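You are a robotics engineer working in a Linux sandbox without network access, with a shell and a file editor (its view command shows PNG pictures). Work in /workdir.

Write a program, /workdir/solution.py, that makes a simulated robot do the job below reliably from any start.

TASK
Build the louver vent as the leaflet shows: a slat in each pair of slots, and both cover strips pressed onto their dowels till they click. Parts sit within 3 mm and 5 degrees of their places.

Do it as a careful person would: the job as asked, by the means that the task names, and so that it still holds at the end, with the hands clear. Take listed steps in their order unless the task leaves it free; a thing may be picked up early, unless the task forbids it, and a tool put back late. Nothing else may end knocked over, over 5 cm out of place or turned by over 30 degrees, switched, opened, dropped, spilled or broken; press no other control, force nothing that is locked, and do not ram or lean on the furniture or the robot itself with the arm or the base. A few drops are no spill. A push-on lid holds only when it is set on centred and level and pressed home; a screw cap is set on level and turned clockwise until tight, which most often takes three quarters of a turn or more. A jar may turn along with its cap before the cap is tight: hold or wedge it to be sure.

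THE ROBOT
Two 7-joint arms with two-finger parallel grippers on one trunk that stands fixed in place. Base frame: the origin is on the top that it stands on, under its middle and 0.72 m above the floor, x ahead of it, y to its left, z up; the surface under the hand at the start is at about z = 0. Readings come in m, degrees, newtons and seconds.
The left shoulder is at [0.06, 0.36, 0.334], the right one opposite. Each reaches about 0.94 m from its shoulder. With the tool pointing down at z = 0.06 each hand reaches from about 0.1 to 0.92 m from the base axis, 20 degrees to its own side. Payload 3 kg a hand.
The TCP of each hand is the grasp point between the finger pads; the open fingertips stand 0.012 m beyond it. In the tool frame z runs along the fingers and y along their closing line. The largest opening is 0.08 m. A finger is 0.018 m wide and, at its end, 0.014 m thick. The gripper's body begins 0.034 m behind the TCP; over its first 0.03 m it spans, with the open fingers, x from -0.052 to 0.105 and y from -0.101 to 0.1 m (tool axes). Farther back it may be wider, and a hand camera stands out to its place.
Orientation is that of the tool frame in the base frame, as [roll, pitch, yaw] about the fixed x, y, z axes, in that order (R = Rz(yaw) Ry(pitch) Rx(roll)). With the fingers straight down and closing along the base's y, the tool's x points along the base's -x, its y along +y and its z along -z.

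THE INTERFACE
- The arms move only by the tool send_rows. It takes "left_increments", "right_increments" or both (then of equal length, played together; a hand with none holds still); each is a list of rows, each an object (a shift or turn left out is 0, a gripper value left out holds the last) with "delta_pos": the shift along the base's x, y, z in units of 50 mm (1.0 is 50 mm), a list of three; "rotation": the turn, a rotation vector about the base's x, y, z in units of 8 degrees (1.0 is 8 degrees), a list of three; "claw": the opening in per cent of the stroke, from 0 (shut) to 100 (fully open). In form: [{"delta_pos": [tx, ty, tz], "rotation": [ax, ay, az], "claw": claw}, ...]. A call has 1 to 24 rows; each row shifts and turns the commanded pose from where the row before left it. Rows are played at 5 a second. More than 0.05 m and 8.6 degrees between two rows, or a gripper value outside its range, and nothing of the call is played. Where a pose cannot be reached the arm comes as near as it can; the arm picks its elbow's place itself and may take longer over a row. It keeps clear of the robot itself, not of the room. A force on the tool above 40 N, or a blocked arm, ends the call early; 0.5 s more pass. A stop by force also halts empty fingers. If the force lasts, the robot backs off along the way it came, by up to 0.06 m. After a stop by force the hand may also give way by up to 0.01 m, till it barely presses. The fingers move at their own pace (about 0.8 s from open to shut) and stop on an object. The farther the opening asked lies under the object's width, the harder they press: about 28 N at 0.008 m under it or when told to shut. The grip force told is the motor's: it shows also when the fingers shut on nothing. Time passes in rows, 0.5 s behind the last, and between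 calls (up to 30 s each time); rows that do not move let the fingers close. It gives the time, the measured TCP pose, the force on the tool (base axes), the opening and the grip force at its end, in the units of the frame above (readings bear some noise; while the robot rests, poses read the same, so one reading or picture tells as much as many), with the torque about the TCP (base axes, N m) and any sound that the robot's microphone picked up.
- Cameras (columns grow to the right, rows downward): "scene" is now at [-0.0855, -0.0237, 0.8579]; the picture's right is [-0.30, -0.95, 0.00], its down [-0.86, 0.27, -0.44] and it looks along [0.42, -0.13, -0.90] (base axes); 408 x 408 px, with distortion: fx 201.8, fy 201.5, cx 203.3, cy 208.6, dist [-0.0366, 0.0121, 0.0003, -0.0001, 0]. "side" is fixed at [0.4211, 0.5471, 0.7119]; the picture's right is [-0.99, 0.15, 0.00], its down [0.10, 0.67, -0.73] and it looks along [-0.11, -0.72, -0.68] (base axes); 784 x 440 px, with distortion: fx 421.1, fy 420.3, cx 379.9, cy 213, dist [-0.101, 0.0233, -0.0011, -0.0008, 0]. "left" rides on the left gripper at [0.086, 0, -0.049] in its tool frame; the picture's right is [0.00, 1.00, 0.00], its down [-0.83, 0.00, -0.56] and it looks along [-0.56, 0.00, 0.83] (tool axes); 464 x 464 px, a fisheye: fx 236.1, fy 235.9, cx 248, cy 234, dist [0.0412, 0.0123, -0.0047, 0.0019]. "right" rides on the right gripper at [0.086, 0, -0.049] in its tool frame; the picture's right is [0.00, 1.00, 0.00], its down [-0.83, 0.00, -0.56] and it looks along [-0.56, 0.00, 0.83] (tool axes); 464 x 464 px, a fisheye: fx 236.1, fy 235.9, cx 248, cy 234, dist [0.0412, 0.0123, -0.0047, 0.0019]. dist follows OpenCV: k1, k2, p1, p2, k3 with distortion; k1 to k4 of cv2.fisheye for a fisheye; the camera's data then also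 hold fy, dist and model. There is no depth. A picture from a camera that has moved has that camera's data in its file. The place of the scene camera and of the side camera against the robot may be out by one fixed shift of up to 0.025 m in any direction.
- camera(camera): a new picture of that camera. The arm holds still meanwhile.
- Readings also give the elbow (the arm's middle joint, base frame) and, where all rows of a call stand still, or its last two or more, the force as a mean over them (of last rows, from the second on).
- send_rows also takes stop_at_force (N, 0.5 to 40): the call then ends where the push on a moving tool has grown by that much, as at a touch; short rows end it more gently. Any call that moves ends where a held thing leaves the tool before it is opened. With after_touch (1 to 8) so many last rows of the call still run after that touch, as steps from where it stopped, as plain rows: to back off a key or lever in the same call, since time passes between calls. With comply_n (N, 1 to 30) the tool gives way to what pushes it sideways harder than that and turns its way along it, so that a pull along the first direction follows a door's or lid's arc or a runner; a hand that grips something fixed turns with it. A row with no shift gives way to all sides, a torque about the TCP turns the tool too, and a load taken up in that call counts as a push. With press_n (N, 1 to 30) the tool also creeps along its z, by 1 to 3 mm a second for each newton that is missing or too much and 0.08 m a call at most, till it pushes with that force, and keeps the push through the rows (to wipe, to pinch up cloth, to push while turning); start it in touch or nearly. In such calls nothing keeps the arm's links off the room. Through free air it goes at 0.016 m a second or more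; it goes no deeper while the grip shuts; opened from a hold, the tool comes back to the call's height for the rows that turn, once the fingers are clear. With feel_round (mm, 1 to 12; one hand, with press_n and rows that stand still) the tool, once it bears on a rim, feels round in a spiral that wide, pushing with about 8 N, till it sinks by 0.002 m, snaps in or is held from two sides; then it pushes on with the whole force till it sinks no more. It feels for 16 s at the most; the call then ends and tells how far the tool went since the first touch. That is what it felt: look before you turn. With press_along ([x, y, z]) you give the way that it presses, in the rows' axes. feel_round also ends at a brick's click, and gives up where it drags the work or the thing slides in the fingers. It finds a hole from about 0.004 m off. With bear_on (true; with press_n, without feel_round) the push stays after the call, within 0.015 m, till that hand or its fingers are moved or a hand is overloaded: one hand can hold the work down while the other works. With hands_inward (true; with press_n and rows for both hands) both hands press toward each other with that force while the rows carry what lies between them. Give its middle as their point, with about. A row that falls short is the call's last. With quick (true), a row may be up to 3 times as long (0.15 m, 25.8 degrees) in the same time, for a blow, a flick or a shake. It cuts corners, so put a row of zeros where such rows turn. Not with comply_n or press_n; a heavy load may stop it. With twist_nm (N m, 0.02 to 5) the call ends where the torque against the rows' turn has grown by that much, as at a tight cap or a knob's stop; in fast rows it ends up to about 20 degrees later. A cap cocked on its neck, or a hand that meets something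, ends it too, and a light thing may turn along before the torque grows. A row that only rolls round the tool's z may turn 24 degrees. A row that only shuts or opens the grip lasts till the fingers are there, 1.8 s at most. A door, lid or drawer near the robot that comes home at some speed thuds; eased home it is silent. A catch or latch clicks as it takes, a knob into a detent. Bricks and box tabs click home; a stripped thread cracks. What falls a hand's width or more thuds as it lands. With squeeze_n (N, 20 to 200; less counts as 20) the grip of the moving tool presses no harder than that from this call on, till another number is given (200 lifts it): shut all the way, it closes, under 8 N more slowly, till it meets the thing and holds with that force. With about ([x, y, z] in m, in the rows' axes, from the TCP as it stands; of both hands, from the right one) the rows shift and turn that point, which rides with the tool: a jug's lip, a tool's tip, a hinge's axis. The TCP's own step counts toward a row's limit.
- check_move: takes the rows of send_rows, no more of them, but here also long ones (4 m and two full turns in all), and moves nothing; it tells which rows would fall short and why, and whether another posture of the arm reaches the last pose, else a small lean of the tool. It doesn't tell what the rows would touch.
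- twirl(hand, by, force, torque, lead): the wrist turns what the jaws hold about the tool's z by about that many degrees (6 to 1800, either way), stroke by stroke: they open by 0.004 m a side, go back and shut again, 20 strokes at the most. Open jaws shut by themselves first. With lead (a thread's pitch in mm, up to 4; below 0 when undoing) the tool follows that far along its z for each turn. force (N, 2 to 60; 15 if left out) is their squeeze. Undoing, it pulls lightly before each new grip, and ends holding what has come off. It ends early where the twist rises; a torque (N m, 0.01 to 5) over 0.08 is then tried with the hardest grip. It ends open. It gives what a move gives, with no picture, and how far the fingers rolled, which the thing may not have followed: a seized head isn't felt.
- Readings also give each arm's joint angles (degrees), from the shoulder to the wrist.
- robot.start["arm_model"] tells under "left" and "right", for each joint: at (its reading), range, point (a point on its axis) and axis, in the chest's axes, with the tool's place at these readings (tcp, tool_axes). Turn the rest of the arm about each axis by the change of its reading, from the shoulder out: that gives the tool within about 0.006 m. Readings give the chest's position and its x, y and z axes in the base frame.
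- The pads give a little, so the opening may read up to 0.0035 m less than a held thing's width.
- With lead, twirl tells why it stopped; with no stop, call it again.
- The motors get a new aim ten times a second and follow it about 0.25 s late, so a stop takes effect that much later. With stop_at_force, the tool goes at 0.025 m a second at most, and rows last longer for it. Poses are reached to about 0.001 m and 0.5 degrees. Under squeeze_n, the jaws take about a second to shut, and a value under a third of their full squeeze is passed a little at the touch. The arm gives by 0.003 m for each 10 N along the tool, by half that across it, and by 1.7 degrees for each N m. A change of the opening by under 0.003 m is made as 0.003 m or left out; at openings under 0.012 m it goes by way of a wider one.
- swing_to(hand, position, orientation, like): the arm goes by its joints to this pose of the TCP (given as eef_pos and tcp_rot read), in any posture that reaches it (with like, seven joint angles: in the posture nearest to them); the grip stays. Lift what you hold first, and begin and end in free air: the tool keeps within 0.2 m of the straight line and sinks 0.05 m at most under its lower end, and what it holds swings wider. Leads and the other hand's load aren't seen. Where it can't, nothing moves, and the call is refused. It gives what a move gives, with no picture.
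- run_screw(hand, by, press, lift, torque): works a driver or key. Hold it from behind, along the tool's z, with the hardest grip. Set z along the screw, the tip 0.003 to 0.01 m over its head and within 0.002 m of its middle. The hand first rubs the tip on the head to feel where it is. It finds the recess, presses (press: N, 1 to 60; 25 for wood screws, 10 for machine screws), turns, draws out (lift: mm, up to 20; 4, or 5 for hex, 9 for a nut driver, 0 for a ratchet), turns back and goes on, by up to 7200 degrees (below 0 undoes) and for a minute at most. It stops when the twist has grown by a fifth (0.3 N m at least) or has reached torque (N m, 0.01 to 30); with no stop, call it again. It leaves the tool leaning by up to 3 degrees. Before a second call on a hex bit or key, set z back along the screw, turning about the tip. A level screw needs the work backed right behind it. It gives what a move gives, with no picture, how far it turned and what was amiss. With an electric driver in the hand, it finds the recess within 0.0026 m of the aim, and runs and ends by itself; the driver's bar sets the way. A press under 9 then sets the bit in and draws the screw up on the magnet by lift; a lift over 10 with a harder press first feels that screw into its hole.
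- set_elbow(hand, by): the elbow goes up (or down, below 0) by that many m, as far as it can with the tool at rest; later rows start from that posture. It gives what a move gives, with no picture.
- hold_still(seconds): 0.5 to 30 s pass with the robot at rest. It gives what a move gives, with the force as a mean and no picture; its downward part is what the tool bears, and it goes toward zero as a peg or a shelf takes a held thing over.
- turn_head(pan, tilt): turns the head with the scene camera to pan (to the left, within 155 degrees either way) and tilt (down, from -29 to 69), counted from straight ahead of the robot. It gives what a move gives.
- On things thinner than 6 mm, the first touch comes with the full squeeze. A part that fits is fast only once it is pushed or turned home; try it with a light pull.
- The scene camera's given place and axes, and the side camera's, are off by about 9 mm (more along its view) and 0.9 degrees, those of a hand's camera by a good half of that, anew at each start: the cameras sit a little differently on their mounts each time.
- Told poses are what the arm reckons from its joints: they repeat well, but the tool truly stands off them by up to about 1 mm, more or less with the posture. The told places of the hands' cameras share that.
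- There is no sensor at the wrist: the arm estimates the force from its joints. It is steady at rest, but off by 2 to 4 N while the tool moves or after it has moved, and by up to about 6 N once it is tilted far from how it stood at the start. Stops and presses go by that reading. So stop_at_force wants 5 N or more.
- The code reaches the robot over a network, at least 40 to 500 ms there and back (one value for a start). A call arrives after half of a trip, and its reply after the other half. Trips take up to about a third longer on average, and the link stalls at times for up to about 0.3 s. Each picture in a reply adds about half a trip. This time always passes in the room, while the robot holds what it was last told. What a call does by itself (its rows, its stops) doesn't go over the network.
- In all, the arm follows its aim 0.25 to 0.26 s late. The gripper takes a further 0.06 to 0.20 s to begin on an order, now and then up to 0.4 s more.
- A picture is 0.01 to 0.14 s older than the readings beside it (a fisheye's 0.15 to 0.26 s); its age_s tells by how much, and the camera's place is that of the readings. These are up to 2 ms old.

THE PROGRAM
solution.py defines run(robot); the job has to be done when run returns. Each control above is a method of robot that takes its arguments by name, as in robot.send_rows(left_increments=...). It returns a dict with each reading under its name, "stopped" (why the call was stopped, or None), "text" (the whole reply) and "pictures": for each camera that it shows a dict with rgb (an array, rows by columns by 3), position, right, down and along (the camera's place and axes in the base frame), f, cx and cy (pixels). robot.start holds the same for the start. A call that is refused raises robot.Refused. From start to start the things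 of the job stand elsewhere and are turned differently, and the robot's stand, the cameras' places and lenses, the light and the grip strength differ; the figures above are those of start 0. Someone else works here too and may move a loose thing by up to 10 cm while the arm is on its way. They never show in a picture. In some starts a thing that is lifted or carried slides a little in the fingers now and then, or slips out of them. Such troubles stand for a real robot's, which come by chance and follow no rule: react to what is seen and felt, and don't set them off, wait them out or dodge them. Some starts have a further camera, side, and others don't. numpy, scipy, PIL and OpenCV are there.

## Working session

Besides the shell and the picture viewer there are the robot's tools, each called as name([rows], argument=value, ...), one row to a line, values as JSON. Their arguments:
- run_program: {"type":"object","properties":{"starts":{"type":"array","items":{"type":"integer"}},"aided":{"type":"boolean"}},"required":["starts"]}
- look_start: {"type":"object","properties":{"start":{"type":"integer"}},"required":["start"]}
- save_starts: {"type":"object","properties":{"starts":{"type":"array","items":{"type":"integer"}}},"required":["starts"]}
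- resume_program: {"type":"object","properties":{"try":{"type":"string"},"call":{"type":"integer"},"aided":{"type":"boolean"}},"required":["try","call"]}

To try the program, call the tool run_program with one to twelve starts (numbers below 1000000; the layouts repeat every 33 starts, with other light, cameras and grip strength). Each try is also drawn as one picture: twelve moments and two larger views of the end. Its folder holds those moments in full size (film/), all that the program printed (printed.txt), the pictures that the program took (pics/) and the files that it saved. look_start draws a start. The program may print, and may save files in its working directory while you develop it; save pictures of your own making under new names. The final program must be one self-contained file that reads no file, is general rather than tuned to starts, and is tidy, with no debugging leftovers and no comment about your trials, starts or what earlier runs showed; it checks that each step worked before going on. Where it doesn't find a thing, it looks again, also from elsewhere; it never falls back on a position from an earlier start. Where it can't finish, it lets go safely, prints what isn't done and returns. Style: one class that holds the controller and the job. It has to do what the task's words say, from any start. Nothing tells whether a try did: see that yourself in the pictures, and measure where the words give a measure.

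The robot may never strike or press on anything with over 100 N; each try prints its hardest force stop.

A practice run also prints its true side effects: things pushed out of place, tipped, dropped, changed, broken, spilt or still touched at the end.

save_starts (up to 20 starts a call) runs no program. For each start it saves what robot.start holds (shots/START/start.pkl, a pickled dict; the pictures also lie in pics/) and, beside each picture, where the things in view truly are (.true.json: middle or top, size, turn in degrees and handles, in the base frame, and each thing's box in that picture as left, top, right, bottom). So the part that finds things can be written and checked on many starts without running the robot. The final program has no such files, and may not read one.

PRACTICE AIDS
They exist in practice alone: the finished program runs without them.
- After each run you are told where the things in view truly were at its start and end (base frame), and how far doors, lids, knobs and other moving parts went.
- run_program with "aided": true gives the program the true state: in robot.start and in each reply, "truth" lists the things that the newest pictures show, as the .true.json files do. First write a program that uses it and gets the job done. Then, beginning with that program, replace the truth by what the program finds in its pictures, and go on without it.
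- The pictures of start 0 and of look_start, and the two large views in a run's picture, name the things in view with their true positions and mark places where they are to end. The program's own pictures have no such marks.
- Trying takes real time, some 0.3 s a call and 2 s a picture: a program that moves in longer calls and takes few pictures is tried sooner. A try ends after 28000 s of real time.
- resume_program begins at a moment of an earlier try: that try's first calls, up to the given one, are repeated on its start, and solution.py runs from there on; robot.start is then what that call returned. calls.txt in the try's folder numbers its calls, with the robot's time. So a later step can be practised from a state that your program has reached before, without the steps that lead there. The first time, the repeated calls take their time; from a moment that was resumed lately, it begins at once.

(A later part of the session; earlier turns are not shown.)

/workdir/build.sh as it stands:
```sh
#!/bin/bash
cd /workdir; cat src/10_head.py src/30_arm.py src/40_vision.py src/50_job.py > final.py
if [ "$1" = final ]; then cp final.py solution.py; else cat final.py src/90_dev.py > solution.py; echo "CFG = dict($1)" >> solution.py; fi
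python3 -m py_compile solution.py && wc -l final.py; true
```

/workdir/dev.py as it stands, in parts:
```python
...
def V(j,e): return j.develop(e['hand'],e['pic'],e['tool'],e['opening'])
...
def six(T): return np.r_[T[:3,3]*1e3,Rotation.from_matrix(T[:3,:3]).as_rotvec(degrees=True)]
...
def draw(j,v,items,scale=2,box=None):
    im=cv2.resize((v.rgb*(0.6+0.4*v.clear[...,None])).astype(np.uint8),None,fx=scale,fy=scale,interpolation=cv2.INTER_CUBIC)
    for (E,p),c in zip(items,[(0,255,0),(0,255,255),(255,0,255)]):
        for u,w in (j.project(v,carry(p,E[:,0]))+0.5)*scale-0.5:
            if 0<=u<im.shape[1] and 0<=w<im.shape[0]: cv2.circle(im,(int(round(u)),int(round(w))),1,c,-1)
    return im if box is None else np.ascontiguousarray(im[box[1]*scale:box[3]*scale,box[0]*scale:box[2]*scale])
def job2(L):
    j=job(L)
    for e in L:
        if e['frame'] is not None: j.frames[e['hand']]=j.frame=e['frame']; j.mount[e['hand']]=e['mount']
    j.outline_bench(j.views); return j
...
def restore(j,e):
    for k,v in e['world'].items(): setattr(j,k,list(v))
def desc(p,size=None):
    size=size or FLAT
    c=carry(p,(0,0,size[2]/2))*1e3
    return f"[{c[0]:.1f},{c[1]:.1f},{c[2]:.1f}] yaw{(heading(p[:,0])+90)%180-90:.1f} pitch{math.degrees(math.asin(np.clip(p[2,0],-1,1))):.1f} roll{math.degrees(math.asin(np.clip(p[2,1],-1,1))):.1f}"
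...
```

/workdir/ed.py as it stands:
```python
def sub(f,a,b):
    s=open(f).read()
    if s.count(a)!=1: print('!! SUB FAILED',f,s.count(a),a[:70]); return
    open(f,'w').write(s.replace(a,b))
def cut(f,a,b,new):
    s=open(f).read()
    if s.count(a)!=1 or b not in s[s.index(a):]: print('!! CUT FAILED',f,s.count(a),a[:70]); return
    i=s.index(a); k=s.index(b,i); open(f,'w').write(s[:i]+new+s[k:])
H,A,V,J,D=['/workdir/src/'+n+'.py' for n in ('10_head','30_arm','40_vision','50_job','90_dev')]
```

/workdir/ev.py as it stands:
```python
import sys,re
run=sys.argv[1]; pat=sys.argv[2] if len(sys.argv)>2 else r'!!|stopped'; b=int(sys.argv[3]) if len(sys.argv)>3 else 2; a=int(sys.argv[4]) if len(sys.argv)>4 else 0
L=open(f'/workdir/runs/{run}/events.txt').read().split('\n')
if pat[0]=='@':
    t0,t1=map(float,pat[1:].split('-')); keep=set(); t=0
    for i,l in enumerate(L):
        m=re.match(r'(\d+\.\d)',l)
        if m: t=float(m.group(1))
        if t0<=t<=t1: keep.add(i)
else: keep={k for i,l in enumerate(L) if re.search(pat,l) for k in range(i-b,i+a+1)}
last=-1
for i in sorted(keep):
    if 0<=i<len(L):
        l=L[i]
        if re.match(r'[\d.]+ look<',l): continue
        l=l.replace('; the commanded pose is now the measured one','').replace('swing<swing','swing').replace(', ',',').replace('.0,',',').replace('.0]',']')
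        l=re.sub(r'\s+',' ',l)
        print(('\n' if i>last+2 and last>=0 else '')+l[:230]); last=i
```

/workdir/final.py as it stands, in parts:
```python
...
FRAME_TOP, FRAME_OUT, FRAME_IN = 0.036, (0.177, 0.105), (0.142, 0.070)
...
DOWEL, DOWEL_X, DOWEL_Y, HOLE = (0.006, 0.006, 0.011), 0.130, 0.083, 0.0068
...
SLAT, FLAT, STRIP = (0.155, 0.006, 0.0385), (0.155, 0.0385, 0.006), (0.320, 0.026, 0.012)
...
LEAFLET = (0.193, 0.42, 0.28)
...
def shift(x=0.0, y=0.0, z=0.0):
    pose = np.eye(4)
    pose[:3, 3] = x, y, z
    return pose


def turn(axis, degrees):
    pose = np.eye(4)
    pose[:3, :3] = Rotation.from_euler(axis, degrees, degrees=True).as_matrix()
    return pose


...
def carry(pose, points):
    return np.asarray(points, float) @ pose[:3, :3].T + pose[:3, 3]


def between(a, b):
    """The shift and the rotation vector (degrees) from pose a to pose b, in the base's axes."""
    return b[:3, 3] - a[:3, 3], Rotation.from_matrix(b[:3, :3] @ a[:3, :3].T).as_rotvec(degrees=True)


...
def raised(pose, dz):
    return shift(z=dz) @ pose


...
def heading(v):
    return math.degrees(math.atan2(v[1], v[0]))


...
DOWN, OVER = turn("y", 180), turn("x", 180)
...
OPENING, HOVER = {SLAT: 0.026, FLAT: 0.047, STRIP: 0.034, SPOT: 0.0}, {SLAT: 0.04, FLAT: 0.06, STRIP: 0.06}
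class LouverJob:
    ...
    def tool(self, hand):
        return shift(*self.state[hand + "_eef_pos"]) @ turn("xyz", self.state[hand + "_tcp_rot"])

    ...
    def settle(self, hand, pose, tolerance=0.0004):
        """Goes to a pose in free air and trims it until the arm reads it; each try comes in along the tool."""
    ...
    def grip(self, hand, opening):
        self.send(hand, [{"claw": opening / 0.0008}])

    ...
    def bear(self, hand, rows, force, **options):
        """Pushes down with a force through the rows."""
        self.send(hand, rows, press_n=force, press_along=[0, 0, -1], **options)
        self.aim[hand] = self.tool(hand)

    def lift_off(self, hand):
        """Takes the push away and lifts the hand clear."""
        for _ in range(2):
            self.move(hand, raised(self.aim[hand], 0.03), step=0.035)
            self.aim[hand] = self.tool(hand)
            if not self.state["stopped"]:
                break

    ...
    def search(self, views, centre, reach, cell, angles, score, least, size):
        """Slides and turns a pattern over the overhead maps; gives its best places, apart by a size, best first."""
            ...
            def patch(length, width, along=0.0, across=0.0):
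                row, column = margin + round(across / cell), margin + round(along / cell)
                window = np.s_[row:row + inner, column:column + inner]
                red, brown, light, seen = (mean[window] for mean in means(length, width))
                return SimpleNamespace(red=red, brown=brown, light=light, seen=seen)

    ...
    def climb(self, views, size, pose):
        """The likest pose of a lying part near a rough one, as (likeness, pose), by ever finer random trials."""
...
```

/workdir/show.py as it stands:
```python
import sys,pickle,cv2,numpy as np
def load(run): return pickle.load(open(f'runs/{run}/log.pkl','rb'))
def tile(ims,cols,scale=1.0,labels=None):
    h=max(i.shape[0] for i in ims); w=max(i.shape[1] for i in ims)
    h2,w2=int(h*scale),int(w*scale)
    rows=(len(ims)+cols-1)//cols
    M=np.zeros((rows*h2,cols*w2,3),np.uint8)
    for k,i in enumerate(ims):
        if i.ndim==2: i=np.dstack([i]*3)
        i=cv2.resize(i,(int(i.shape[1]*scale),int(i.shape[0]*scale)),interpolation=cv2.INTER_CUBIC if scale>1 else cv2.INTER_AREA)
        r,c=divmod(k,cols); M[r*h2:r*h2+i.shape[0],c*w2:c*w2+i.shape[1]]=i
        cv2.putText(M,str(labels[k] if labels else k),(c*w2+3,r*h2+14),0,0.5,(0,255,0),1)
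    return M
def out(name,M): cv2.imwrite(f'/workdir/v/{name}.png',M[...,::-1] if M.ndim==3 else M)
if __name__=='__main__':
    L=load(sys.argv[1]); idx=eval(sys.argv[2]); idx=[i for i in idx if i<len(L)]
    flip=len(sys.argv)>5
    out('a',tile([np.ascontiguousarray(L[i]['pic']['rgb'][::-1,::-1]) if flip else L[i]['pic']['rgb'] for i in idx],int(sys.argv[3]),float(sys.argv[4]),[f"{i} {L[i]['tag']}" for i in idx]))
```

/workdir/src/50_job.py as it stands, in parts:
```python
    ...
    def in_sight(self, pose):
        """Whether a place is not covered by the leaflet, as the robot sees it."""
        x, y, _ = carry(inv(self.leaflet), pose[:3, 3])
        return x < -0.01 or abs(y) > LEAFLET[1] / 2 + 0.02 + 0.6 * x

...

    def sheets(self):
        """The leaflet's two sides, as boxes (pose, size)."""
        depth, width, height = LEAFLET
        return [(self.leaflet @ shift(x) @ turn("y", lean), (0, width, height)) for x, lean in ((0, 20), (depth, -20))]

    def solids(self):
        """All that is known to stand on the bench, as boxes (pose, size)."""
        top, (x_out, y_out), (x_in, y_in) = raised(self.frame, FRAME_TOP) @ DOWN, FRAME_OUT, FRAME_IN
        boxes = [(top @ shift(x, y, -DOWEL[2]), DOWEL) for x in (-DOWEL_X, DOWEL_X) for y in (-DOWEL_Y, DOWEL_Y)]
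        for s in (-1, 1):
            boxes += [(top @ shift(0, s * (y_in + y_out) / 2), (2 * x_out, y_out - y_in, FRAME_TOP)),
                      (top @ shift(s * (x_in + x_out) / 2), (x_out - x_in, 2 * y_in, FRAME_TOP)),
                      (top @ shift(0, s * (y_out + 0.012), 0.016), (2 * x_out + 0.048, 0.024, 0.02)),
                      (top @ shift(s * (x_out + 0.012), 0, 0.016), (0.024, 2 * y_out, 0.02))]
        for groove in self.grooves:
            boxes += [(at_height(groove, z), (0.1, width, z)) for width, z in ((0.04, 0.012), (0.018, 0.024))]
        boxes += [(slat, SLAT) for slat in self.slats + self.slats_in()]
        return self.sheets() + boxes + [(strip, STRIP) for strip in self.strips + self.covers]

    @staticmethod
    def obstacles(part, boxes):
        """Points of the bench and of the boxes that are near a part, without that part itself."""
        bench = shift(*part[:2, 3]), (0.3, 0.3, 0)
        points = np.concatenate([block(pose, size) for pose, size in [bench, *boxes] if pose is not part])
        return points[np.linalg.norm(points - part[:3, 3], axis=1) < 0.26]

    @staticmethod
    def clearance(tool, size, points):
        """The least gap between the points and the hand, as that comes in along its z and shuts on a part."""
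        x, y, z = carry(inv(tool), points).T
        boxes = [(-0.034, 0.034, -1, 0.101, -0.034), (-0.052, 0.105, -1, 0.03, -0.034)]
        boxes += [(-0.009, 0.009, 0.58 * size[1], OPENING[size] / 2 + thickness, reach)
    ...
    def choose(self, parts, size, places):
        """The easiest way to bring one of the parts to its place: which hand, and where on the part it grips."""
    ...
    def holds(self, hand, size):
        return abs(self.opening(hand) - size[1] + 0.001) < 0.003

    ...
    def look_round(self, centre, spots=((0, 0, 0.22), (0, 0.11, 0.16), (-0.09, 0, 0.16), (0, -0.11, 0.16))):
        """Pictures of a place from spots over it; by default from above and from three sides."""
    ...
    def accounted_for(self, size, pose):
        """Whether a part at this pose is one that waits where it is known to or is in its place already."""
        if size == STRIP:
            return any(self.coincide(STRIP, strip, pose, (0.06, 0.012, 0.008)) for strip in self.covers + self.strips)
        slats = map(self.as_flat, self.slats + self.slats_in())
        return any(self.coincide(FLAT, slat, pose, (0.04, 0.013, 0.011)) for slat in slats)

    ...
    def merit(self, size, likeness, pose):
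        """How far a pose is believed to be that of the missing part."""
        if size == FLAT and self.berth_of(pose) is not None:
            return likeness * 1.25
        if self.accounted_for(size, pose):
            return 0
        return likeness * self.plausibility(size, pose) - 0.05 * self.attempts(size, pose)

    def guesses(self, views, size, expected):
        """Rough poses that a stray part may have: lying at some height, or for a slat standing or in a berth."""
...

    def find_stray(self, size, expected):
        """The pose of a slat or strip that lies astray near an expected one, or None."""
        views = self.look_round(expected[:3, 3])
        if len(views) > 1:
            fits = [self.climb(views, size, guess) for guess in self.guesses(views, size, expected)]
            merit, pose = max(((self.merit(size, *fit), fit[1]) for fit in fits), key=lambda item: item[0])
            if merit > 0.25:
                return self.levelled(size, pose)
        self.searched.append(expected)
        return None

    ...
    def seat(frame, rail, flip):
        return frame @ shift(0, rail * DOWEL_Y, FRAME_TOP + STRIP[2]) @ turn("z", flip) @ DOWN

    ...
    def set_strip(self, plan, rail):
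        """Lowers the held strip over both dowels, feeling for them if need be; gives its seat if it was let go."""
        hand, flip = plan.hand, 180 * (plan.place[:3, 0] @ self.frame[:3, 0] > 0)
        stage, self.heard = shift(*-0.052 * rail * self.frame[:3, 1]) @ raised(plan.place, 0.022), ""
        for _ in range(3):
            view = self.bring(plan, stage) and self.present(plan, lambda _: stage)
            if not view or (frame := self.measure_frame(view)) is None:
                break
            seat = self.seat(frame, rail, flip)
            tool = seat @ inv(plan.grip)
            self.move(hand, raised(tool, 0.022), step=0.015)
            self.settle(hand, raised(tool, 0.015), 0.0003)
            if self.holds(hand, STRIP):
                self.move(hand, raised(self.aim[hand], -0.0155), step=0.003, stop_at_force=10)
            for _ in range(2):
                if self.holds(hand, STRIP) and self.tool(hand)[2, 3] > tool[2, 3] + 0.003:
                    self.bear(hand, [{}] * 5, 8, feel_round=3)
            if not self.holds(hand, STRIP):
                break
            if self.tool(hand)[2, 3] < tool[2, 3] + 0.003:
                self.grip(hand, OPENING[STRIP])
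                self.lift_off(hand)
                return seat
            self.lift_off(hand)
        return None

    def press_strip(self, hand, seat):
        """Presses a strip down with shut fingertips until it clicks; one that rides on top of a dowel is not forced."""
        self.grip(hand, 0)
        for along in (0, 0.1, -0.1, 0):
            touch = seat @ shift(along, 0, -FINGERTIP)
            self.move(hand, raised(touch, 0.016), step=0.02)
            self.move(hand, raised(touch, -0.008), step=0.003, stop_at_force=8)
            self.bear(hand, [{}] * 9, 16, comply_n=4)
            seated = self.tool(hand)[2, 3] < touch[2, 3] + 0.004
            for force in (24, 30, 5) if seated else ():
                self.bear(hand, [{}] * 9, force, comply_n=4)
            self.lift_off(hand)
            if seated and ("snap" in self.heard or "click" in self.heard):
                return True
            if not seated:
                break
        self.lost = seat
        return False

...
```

```bash
cd /workdir && for r in 034_start15 035_start63 034_start31; do python3 ev.py $r 'grip<set_strip' 3 1 | head -5 | cut -c1-150; echo; done; cat > q45.py <<'E'
from dev import *
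L=load('034_start15'); j=job2(L)
print(six(j.leaflet),six(j.frame))
import subprocess
for k,e in enumerate(L):
    if e['tag']=='present' and len(e['fits'][0][0])==144: print(k,e['tool'][:3,3])
E
python3 q45.py; ls runs/034_start15/film; tail -n 130 runs/034_start15/calls.txt | head -3
```

```text
480.1 move<settle<set_strip r [477.9,-30.2,66.6] [179.9,-10.6,-89.9] F=[0.4,2.2,1.3] o=0.0252 q=[40,26,-1,125,-13,36,-39] 
481.2 move<settle<set_strip r [477.9,-29.7,66.4] [179.9,-10.2,-89.8] F=[0.3,1.8,-0.1] o=0.0252 q=[40,26,0,125,-13,36,-40] 
483.3 move<set_strip<build_strips r [478,-30,52.3] [179.9,-10.1,-89.9] F=[1.6,2.3,1.1] o=0.0252 q=[40,28,0,125,-13,34,-39] ["stopped in row 6 (right h
484.3 grip<set_strip<build_strips r [478,-30,52.3] [179.9,-10.1,-89.9] F=[1.7,2.5,1] o=0.0342 q=[40,28,0,125,-13,34,-39] 
485.1 move<lift_off<set_strip r [477.8,-30.1,82.2] [179.9,-10,-89.8] F=[1.2,1.6,0.3] o=0.0342 q=[40,24,0,126,-13,37,-40] 

510.7 move<settle<set_strip l [529,19.8,66.7] [180,-10,90.1] F=[-0.2,-1.3,-0.9] o=0.0252 q=[44,32,-7,115,-6,39,-46] 
512.1 move<settle<set_strip l [529,19.8,67.3] [180,-10,90.1] F=[-0.4,-1.1,-0.8] o=0.0252 q=[44,32,-7,115,-6,39,-46] 
514.1 move<set_strip<build_strips l [528.8,19.2,52.3] [179.7,-9.9,90.2] F=[-0.9,-1.1,3] o=0.0252 q=[44,34,-7,115,-7,38,-46] 
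515.7 grip<set_strip<build_strips l [528.8,19.3,51.4] [179.7,-10.4,90.2] F=[-0.3,-1,0.4] o=0.0342 q=[45,34,-7,115,-7,38,-46] 
516.7 move<lift_off<set_strip l [528.8,19.3,81.5] [179.7,-10.4,90.2] F=[0.3,-0.1,-0.5] o=0.0342 q=[44,30,-7,116,-7,41,-46] 

486.7 move<settle<set_strip r [526.6,20.2,65.4] [-179.9,6.2,-89.6] F=[-0.8,0.4,-1.5] o=0.0252 q=[38,32,1,118,9,26,-60] 
488.1 move<settle<set_strip r [528,20.1,65.3] [-179.9,6.2,-89.6] F=[-1.3,1,-1.3] o=0.0252 q=[38,32,1,118,9,26,-60] 
490.1 move<set_strip<build_strips r [528.1,20.5,51.3] [-179.9,6.2,-89.7] F=[-3,-0.1,1.3] o=0.0252 q=[37,34,2,117,9,25,-60] 
491.8 grip<set_strip<build_strips r [528.1,20.5,51.2] [-179.9,6.2,-89.7] F=[-1.9,-0.1,-1.9] o=0.0341 q=[37,34,2,117,9,25,-60] 
493.0 move<lift_off<set_strip r [527.7,20.2,79.8] [179.8,6.3,-89.7] F=[-2.3,1.4,-1.4] o=0.0341 q=[37,30,2,118,9,28,-60] 

[539.53  68.01  -0.02   0.     0.     0.02] [394.54  19.97  -0.02  -0.     0.   -89.98]
52 [ 0.43 -0.03  0.07]
54 [ 0.36 -0.01  0.08]
55 [ 0.36 -0.02  0.07]
00_0s.png
01_25s.png
02_50s.png
03_84s.png
04_107s.png
05_137s.png
06_172s.png
07_213s.png
08_266s.png
09_369s.png
10_455s.png
11_552s.png
309 380.7 s send_rows
310 382.1 s send_rows
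311 383.3 s send_rows
```

```bash
cd /workdir && cat > e65.py <<'E'
from ed import *
sub(V,'''    @staticmethod
    def slat_score(patch):''','''    @staticmethod
    def holes_score(patch):
        def darkness(along):
            hole, round_it = patch(0.004, 0.004, along), ((0.008, 0), (-0.008, 0), (0, 0.008), (0, -0.008))
            rim = np.min([patch(0.004, 0.004, along + x, y).light for x, y in round_it], axis=0)
            return (rim - hole.light) * hole.seen

        holes = darkness(-DOWEL_X), darkness(DOWEL_X)
        return np.sum(holes, axis=0) * (np.min(holes, axis=0) > 0.1)

    @staticmethod
    def slat_score(patch):''')
sub(J,'''    def find_stray(self, size, expected):
        """The pose of a slat or strip that lies astray near an expected one, or None."""
        views = self.look_round(expected[:3, 3])
        if len(views) > 1:
            fits = [self.climb(views, size, guess) for guess in self.guesses(views, size, expected)]
''','''    def strips_by_holes(self, views):
        """Strips that lie along the frame, where their edges hardly show against the rails."""
        top, angles = carry(self.frame, (0, 0, FRAME_TOP + STRIP[2])), heading(self.frame[:, 0]) + np.arange(-9, 9, 0.6)
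        found = self.search(views, top, 0.12, 0.0013, angles, self.holes_score, 1.3, (0.3, 0.03))
        return [place @ DOWN for place in found]

    def find_stray(self, size, expected):
        """The pose of a slat or strip that lies astray near an expected one, or None."""
        views = self.look_round(expected[:3, 3])
        if len(views) > 1:
            fits = [self.climb(views, size, guess) for guess in self.guesses(views, size, expected)]
            fits += [(0.5, strip) for strip in self.strips_by_holes(views)] if size == STRIP else []
''')
sub(J,'''        if self.accounted_for(size, pose):
            return 0''','''        if self.accounted_for(size, pose) or not self.in_sight(pose):
            return 0''')
sub(J,'return x < -0.01 or abs(y)','return x < -0.022 or abs(y)')
sub(J,'''"""Whether a place is not covered by the leaflet, as the robot sees it."""''','''"""Whether a place is neither at the leaflet's foot nor covered by it, as the robot sees it."""''')
sub(J,'''    def sheets(self):
        """The leaflet's two sides, as boxes (pose, size)."""
        depth, width, height = LEAFLET
        return [(self.leaflet @ shift(x) @ turn("y", lean), (0, width, height)) for x, lean in ((0, 20), (depth, -20))]
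''','''    def sheets(self, inset=0.0):
        """The leaflet's two sides, as boxes (pose, size); an inset allows for the hand's rounded corners."""
        feet = (inset, 20), (LEAFLET[0] - inset, -20)
        return [(self.leaflet @ shift(x) @ turn("y", lean), (0, *LEAFLET[1:])) for x, lean in feet]
''')
sub(J,'return self.sheets() + boxes + [(strip','return self.sheets(0.01) + boxes + [(strip')
cut(J,'            self.move(hand, raised(tool, 0.022), step=0.015)','    def press_strip','''            self.move(hand, raised(self.aim[hand], 0.018), raised(tool, 0.04), raised(tool, 0.022), step=0.015)
            if not self.holds(hand, STRIP):
                break
            self.settle(hand, raised(tool, 0.015), 0.0003)
            if self.holds(hand, STRIP):
                self.move(hand, raised(self.aim[hand], -0.0155), step=0.003, stop_at_force=10)
            for _ in range(2):
                if self.holds(hand, STRIP) and self.tool(hand)[2, 3] > tool[2, 3] + 0.003:
                    self.bear(hand, [{}] * 5, 8, feel_round=3)
            move, rotation = between(tool, self.tool(hand))
            down = np.linalg.norm(move[:2]) < 0.0027 and move[2] < 0.003 and abs(rotation[2]) < 1
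            if down or not self.holds(hand, STRIP):
                self.grip(hand, OPENING[STRIP])
                self.lift_off(hand)
                return seat
            self.lift_off(hand)
        return None

''')
sub(J,'''gives its seat if it was let go."""''','''gives its seat if it is left there."""''')
sub(J,'''            seated = self.tool(hand)[2, 3] < touch[2, 3] + 0.004
''','''            seated = abs(self.tool(hand)[2, 3] - touch[2, 3]) < 0.004
''')
E
python3 e65.py; ./build.sh 'limit=2000'; python3 lint.py; sed -n '/def press_strip/,/return False/p' src/50_job.py
cat > q46.py <<'E'
from dev import *
L=load('039_start103'); j=job2(L); j.parked={}
e=L[55]; restore(j,e); vs=[V(j,x) for x in L[52:56]]
j.look_round=lambda c:vs
p=j.find_stray(STRIP,e['stray'][1]); print(desc(p,STRIP))
pl=j.choose([p],STRIP,functools.partial(j.strip_places,1)); print(pl.hand,pl.cost,six(pl.grip))
for rail in (1,-1):
    pl=j.choose([j.seat(j.frame,rail,0)],STRIP,functools.partial(j.strip_places,1)); print(pl and (pl.hand,pl.cost,six(pl.grip)))
E
python3 q46.py; cat res.py; grep -n ' 556.3 s\| 475.4 s\| 474.5 s' runs/039_start103/calls.txt
```

```text
1461 final.py
unknown attrs set() unused methods {'__init__', 'run'}
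unused top [] long 0
    def press_strip(self, hand, seat):
        """Presses a strip down with shut fingertips until it clicks; one that rides on top of a dowel is not forced."""
        self.grip(hand, 0)
        for along in (0, 0.1, -0.1, 0):
            touch = seat @ shift(along, 0, -FINGERTIP)
            self.move(hand, raised(touch, 0.016), step=0.02)
            self.move(hand, raised(touch, -0.008), step=0.003, stop_at_force=8)
            self.bear(hand, [{}] * 9, 16, comply_n=4)
            seated = abs(self.tool(hand)[2, 3] - touch[2, 3]) < 0.004
            for force in (24, 30, 5) if seated else ():
                self.bear(hand, [{}] * 9, force, comply_n=4)
            self.lift_off(hand)
            if seated and ("snap" in self.heard or "click" in self.heard):
                return True
            if not seated:
                break
        self.lost = seat
        return False
[517.6,21.8,42.0] yaw86.0 pitch0.0 roll0.0
right 0.04797229416257077 [-50.    0.    1.5   0.    0.    0. ]
('left', np.float64(1.3877787807814457e-17), array([-50. ,   0. ,   1.5,   0. ,   0. ,   0. ]))
('right', np.float64(0.33200000000000013), array([-50. ,   0. ,   1.5,   0. ,   0. ,   0. ]))
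# res.py RUN k 'cfg': dev solution that goes on from look k of a run; prints the call to resume at
from dev import *
import base64,subprocess,re
run,k=sys.argv[1],int(sys.argv[2]); L=load(run); j=job2(L); e=L[k]
snap=dict(e['world']); snap.update(lost=e['lost'],frame=j.frame,frames=j.frames,mount=j.mount,bench=j.bench,leaflet=j.leaflet,bench_colour=j.bench_colour,arm={h:vars(a) for h,a in j.arm.items()},state=e['state'])
subprocess.run(['./build.sh',sys.argv[3]+f",parent='{run}'"])
open('solution.py','a').write(f"SNAP = {base64.b64encode(pickle.dumps(snap))!r}\n")
calls=[l.split() for l in open(f'runs/{run}/calls.txt') if re.match(r'\d+ ',l)]
c=min((c for c in calls if c[3]=='send_rows'),key=lambda c:abs(float(c[1])-e['state']['clock'])); print('resume',run,'call',c, e['tag'])
369:369 474.5 s send_rows
370:370 475.4 s send_rows
409:409 556.3 s send_rows
```

```bash
cd /workdir && python3 res.py 039_start103 52 'limit=400'
```

```text
1461 final.py
resume 039_start103 call ['414', '564.4', 's', 'send_rows'] look_round
```

resume_program(try="039_start103", call=414)

```text
start 103: the program ran to its end; ended at 800 s after 153 calls; force stops 0; side effects: none; picture: runs/040_start103/film.png
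truly, at the start (base frame, m): louver slat middle [0.486, 0.457, 0.031], turned -90.0 degrees; louver slat middle [0.486, 0.417, 0.031], turned -90.0 degrees; louver slat middle [0.486, 0.377, 0.031], turned -90.0 degrees; louver slat middle [0.486, 0.337, 0.031], turned -90.0 degrees; louver slat middle [0.349, -0.263, 0.031], turned -116.0 degrees; louver slat middle [0.332, -0.299, 0.031], turned -116.0 degrees; louver slat middle [0.314, -0.335, 0.031], turned -116.0 degrees; louver slat middle [0.297, -0.371, 0.031], turned -116.0 degrees; louver slat middle [0.28, -0.407, 0.031], turned -116.0 degrees; cover strip middle [0.135, 0.073, 0.006], turned 68.0 degrees; cover strip middle [0.251, 0.025, 0.006], turned -93.0 degrees; leaflet middle [0.687, 0.097, 0.133], turned -87.0 degrees; slat stand middle [0.314, -0.335, 0.012], turned -26.0 degrees; slat stand middle [0.486, 0.397, 0.012], turned 0.0 degrees; folding rule middle [0.73, -0.45, 0.017], turned -80.0 degrees; spring clamp middle [0.751, 0.486, 0.012], turned -98.0 degrees
truly, at the end (base frame, m): louver slat middle [0.446, 0.077, 0.02], turned -90.0 degrees; louver slat middle [0.445, 0.049, 0.02], turned -90.0 degrees; louver slat middle [0.445, 0.021, 0.02], turned -90.0 degrees; louver slat middle [0.445, -0.007, 0.02], turned -90.0 degrees; louver slat middle [0.445, -0.091, 0.02], turned -90.0 degrees; louver slat middle [0.445, -0.063, 0.02], turned -90.0 degrees; louver slat middle [0.445, -0.035, 0.02], turned -90.0 degrees; louver slat middle [0.445, 0.105, 0.02], turned -90.0 degrees; louver slat middle [0.445, 0.133, 0.02], turned -90.0 degrees; cover strip middle [0.362, 0.02, 0.042], turned 90.0 degrees; cover strip middle [0.528, 0.02, 0.042], turned -90.0 degrees
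empty [] covers 2 forced 0 614s take x; 636s drag
```

```bash
cd /workdir && python3 ev.py 039_start103 'swing failed' 2 2 | cut -c1-170 | head -40; echo; python3 ev.py 039_start102 'swing failed' 3 3| cut -c1-170; echo; python3 ev.py 039_start110 'swing failed' 3 3| cut -c1-170; echo;  python3 ev.py 039_start102 'slat_is_home x' 10 0 | cut -c1-170
```

```text
 fit n=390 met=0.86 [-0.2 0.7 -0.3] [-0. 0. 0.]
331.8 grip<fetch<fetch_slat l [444.5,104.8,124.9] [150,-0.1,-179.9] F=[1,-0.5,-0.9] o=0.0264 q=[63,17,-23,131,-19,55,54] 
!! swing failed left [ 0.28 -0.407 0.125]
!! ['it found no way there; nothing moved']
338.9 swing<travel<fetch l [362.1,-151.1,124.6] [164.7,11.9,-103.6] F=[0.6,1.6,0.6] o=0.0264 q=[25,41,40,99,-23,69,-208] 
!! swing failed left [ 0.28 -0.407 0.125]
!! ['it found no way there; nothing moved']
!! travel x

366.6 grip<fetch<fetch_slat l [340.1,360.6,660] [179.8,-20,-179.8] F=[1.4,0.9,1] o=0.0255 q=[0,-24,0,90,0,133,0] 
369.3 swing<park<travel r [339.5,-359.8,660.2] [-179.9,-19.9,179.8] F=[-0.1,0.7,-0.5] o=0.0801 q=[1,-24,0,90,0,133,0] 
!! swing failed left [ 0.28 -0.404 0.125]
!! ['it found no way there; nothing moved']
371.7 swing<travel<fetch l [309.4,-22.2,392.3] [-179.1,-10.1,168] F=[-0.3,0.2,1.4] o=0.0255 q=[51,-14,2,124,8,77,39] 
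!! swing failed left [ 0.28 -0.404 0.125]
!! ['it found no way there; nothing moved']
!! travel x

 fit n=390 met=0.95 [-0.9 -0.3 0.3] [-0. -0. -0.]
403.1 grip<fetch<fetch_slat l [339.9,360,659.9] [180,-20,180] F=[-1.5,-0.9,-0.9] o=0.0264 q=[0,-24,0,90,0,133,0] 
406.7 swing<park<travel r [338.9,-360.1,660.1] [179.8,-20,-179.9] F=[-0.5,-1.1,-0.9] o=0.0122 q=[0,-24,0,90,0,133,0] 
!! swing failed left [0.393 0.464 0.125]
!! ['it found no way there; nothing moved']
409.1 swing<travel<fetch l [366.2,412,392.7] [-179.4,-13.1,170.8] F=[-2,-0.7,-0.9] o=0.0264 q=[-7,-37,-1,142,-3,87,-16] 
411.2 swing<travel<fetch l [393.4,464.1,125.4] [179.8,-5.9,162.1] F=[-1,0.2,0.5] o=0.0264 q=[-15,-6,-2,162,-8,29,-28] 

357.1 look#29 slat_is_home right
 fit n=390 met=0.92 [-0.8 0. -0. ] [0. 0.1 0. ]
359.6 grip<fetch<fetch_slat l [339.9,360.1,659.9] [-179.9,-20.1,-179.8] F=[-2,-0.8,0.4] o=0.0262 q=[2,-24,-1,90,0,134,1] 
!! swing failed right [ 0.34 -0.36 0.66]
!! ['it found no way there; nothing moved']
362.3 move<park<travel r [445.5,-2,275.4] [148.8,0.4,179.7] F=[1.5,-0.1,-2.3] o=0.0123 q=[-33,-16,70,138,62,44,-6] 
365.7 swing<park<travel r [340,-360.8,660.3] [179.8,-20,-179.9] F=[0.9,3,-1.5] o=0.0123 q=[0,-24,0,90,0,133,0] 

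 fit n=390 met=0.84 [-0.1 0.2 -0.3] [-0.1 0. 0. ]
77.8 move<settle<insert_slat l [444.6,-78.7,71.9] [149.1,-0.1,179.8] F=[-0.1,-0.9,-0.7] o=0.0053 q=[60,41,-7,97,-14,68,62] 
79.3 move<insert_slat<build_slats l [444.5,-71.5,60.5] [149.1,0,179.9] F=[0.7,-1.5,-0.8] o=0.0053 q=[60,42,-7,98,-14,66,62] 
80.3 grip<insert_slat<build_slats l [444.5,-71.7,60.4] [149.1,0,179.9] F=[0.3,-1.5,-0.6] o=0.0125 q=[60,42,-7,98,-14,66,62] 
81.1 insert_slat<build_slats<run l [444.5,-71.6,60.5] [149.1,0,179.9] F=[0.5,-1.4,-0.5] o=0.0125 q=[60,42,-7,98,-14,66,62] 
82.3 move<insert_slat<build_slats l [444.6,-84.1,81.7] [149.1,0,179.9] F=[0.4,0.2,-0.5] o=0.0122 q=[60,41,-7,96,-14,70,62] 
83.6 move<slat_is_home<build_slats l [444.8,-42.9,125] [149.2,0,179.9] F=[1.2,-0.5,0.1] o=0.0122 q=[59,31,-8,105,-16,69,60] 
84.4 look#14 slat_is_home left
 fit n=390 met=0.92 [ 0.2 -0. -0.3] [-0.1 -0. 0. ]
!! slat_is_home x
```

```bash
cd /workdir && python3 ev.py 040_start103 @598-690 | grep -v look_round | cut -c1-200 | head -48; cat > q47.py <<'E'
from dev import *
L=load('040_start103')
for k,e in enumerate(L):
    if e.get('stray'): print(k,desc(e['stray'][2],STRIP))
M=load('039_start102'); j=job2(M)
print([(k,desc(e['stray'][2])) for k,e in enumerate(M) if e.get('stray')])
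ims=[draw(j,V(j,M[k]),[(f[0],f[2]) for f in M[k]['fits'][-2:]],scale=2) for k in (13,14)]
out('a',tile(ims,2))
E
python3 q47.py;  python3 ev.py 039_start102 @66-78 | cut -c1-170
```

```text
598.5 grip<fetch<fetch_or_drag l [504.8,-88.1,160.2] [180,-20,-179.7] F=[-0.2,1.7,1.6] o=0.0337 q=[42,34,-1,94,15,68,34] 
599.7 move<withdraw<travel l [444.6,-88.1,160.5] [180,-19.9,-179.7] F=[1.1,0.1,-0.3] o=0.0337 q=[45,27,1,106,16,62,37] 
602.7 swing<travel<fetch l [444,76.7,124.5] [-180,0,84] F=[-1.2,-0.7,1.5] o=0.0337 q=[31,10,5,142,-2,28,-58] 
604.1 move<travel<fetch l [525.1,77.2,109.2] [-179.8,0,84.1] F=[0.2,-1.3,0.4] o=0.0337 q=[31,20,0,128,0,31,-65] 
605.0 move<take<fetch l [524.7,77.3,109.4] [-179.9,0,84.1] F=[0.5,-0.6,-0.1] o=0.0337 q=[31,20,0,128,0,31,-65] 
607.2 move<take<fetch l [525,76.8,70.5] [-179.9,0,84.2] F=[0.6,0.4,-0.4] o=0.0337 q=[31,26,0,128,0,27,-64] 
608.4 move<settle<take l [524.9,76.7,70.3] [-179.9,0,84.2] F=[1.1,0.4,-0.3] o=0.0337 q=[31,26,0,128,0,27,-64] 
610.0 move<take<fetch l [524.5,76.8,48.6] [-179.9,0,84.2] F=[0.9,0,0.7] o=0.0337 q=[31,29,0,127,0,24,-64] 
611.3 grip<take<fetch l [519.4,76.9,48.6] [-179.4,-0.1,84.7] F=[-15.5,0.8,3.3] o=0.013 q=[31,28,0,128,0,25,-64] 
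613.3 grip<take<fetch l [518.2,77.4,48.6] [-179.4,-0.1,85.6] F=[0.4,0.3,0.4] o=0.0339 q=[31,28,0,128,0,24,-63] 
614.4 move<take<fetch l [524.8,77.2,79.5] [-179.9,-0.2,84.2] F=[-0.7,-0.1,-0.8] o=0.0339 q=[31,24,0,128,-1,28,-64] 
!! take x
623.6 move<withdraw<travel l [444.3,26.7,219.9] [179.9,-19.9,-179.7] F=[0.1,-0.1,-0.1] o=0.0801 q=[37,10,0,121,13,66,30] 
628.4 move<withdraw<travel l [443.9,137.1,159.5] [179.8,-19.9,-179.6] F=[0.5,0.2,0.5] o=0.0801 q=[27,8,0,135,11,56,20] 
!! stray#7
!! drag
645.8 grip<drag<fetch_or_drag r [340.5,-360,659.8] [179.9,-20.1,-179.9] F=[-0.9,-0.6,0.5] o=0.0 q=[0,-24,0,90,0,134,0] 
647.2 move<withdraw<park l [444.9,-83,160.9] [179.9,-19.9,-179.6] F=[0.6,1.3,0.8] o=0.0801 q=[45,26,0,107,16,62,36] 
649.6 swing<park<travel l [339.7,360.4,660.1] [-180,-19.9,179.9] F=[0.7,0.1,0.7] o=0.0801 q=[0,-24,0,90,0,133,0] 
652.8 swing<travel<drag r [444.5,24.9,124.6] [179.9,-0.1,-92.2] F=[0.4,-1.3,-1.1] o=0.0 q=[44,18,2,128,-1,33,-42] 
654.6 move<travel<drag r [514.9,25.2,79.5] [179.9,0,-92.3] F=[0.6,-1.3,-1.2] o=0.0 q=[39,30,1,117,-1,33,-47] 
656.0 move<drag<fetch_or_drag r [515.2,25.6,74.3] [179.9,0,-92.3] F=[1.1,-0.7,-1.2] o=0.0 q=[39,31,1,116,-1,32,-47] ["stopped in row 4 (right hand): the force on the tool changed by as much as was ask
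659.0 bear<drag<fetch_or_drag r [470.5,27.4,60.4] [179.9,0,-92.2] F=[0.6,-0.9,0.5] o=0.0 q=[42,29,2,123,-2,28,-43] 
659.9 move<lift_off<drag r [470.3,27.2,89.5] [179.9,0,-92.3] F=[0.5,-0.9,-1.8] o=0.0 q=[41,25,2,124,-2,31,-43] 
668.8 move<withdraw<travel r [444.7,26.7,220.1] [180,-19.8,-179.8] F=[-0.6,-1.2,0.1] o=0.0801 q=[42,15,0,114,14,67,34] 
673.5 move<withdraw<travel r [443.4,136.5,159.4] [180,-19.8,-179.9] F=[0.1,-0.5,1] o=0.0801 q=[47,32,2,97,15,65,40] 
!! stray#11
689.1 grip<fetch<fetch_or_drag r [504.6,-83.4,160.1] [-179.9,-19.9,-179.8] F=[-1.9,0.9,-0.7] o=0.0337 q=[30,19,-1,118,11,61,22] 
3 [519.7,27.2,42.0] yaw84.2 pitch0.0 roll0.0
7 [509.1,25.2,46.2] yaw87.6 pitch3.6 roll78.3
11 [494.0,27.4,42.0] yaw89.0 pitch0.0 roll0.0
[(18, '[443.9,-56.6,34.4] yaw2.4 pitch2.4 roll-47.2'), (22, '[357.7,72.9,39.0] yaw-90.0 pitch0.0 roll0.0')]
66.3 move<settle<take l [458.3,-213.4,68.8] [180,0.1,179.9] F=[0.3,0.8,-0.7] o=0.0257 q=[55,46,1,90,-1,44,56] 
67.9 move<take<fetch l [458.2,-213.2,47.8] [179.9,0,179.9] F=[0.6,-0.5,-0.6] o=0.0257 q=[55,48,1,89,-1,42,56] 
69.1 grip<take<fetch l [458.2,-213.2,47.9] [179.9,0,179.9] F=[0.4,-0.4,-0.4] o=0.0053 q=[55,48,1,90,-1,42,56] 
70.7 move<take<fetch l [458.3,-213.3,67.4] [179.9,0,179.9] F=[1.1,0.4,-0.9] o=0.0053 q=[55,46,1,90,-1,44,56] 
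72.0 move<withdraw<bring l [444.9,-213.4,105.4] [179.9,0.1,179.9] F=[-0.4,0.6,-0.8] o=0.0053 q=[55,41,1,93,-1,46,57] 
73.4 move<sweep<<genexpr> l [444.5,-138.7,105.3] [150.2,0.1,179.8] F=[0.6,0.2,-1.9] o=0.0053 q=[62,45,-6,83,-12,77,62] 
74.7 move<sweep<<genexpr> l [444.4,-71.6,104.6] [150.2,0.1,179.7] F=[0.1,-0.4,0] o=0.0053 q=[60,36,-7,100,-14,69,61] 
75.5 move<bring<insert_slat l [444.7,-72.3,85.8] [150,0,179.8] F=[-0.4,-1.2,-0.9] o=0.0053 q=[60,38,-7,99,-14,68,61] 
76.4 look#13 present left
 fit n=112 met=0.84 [-0.1 0.1 0.4] [-0. 0. 0.]
 fit n=112 met=0.84 [-0. 0. 0.] [-0. 0. -0.]
 fit n=390 met=0.84 [-0.1 0.2 -0.3] [-0.1 0. 0. ]
77.8 move<settle<insert_slat l [444.6,-78.7,71.9] [149.1,-0.1,179.8] F=[-0.1,-0.9,-0.7] o=0.0053 q=[60,41,-7,97,-14,68,62] 
```

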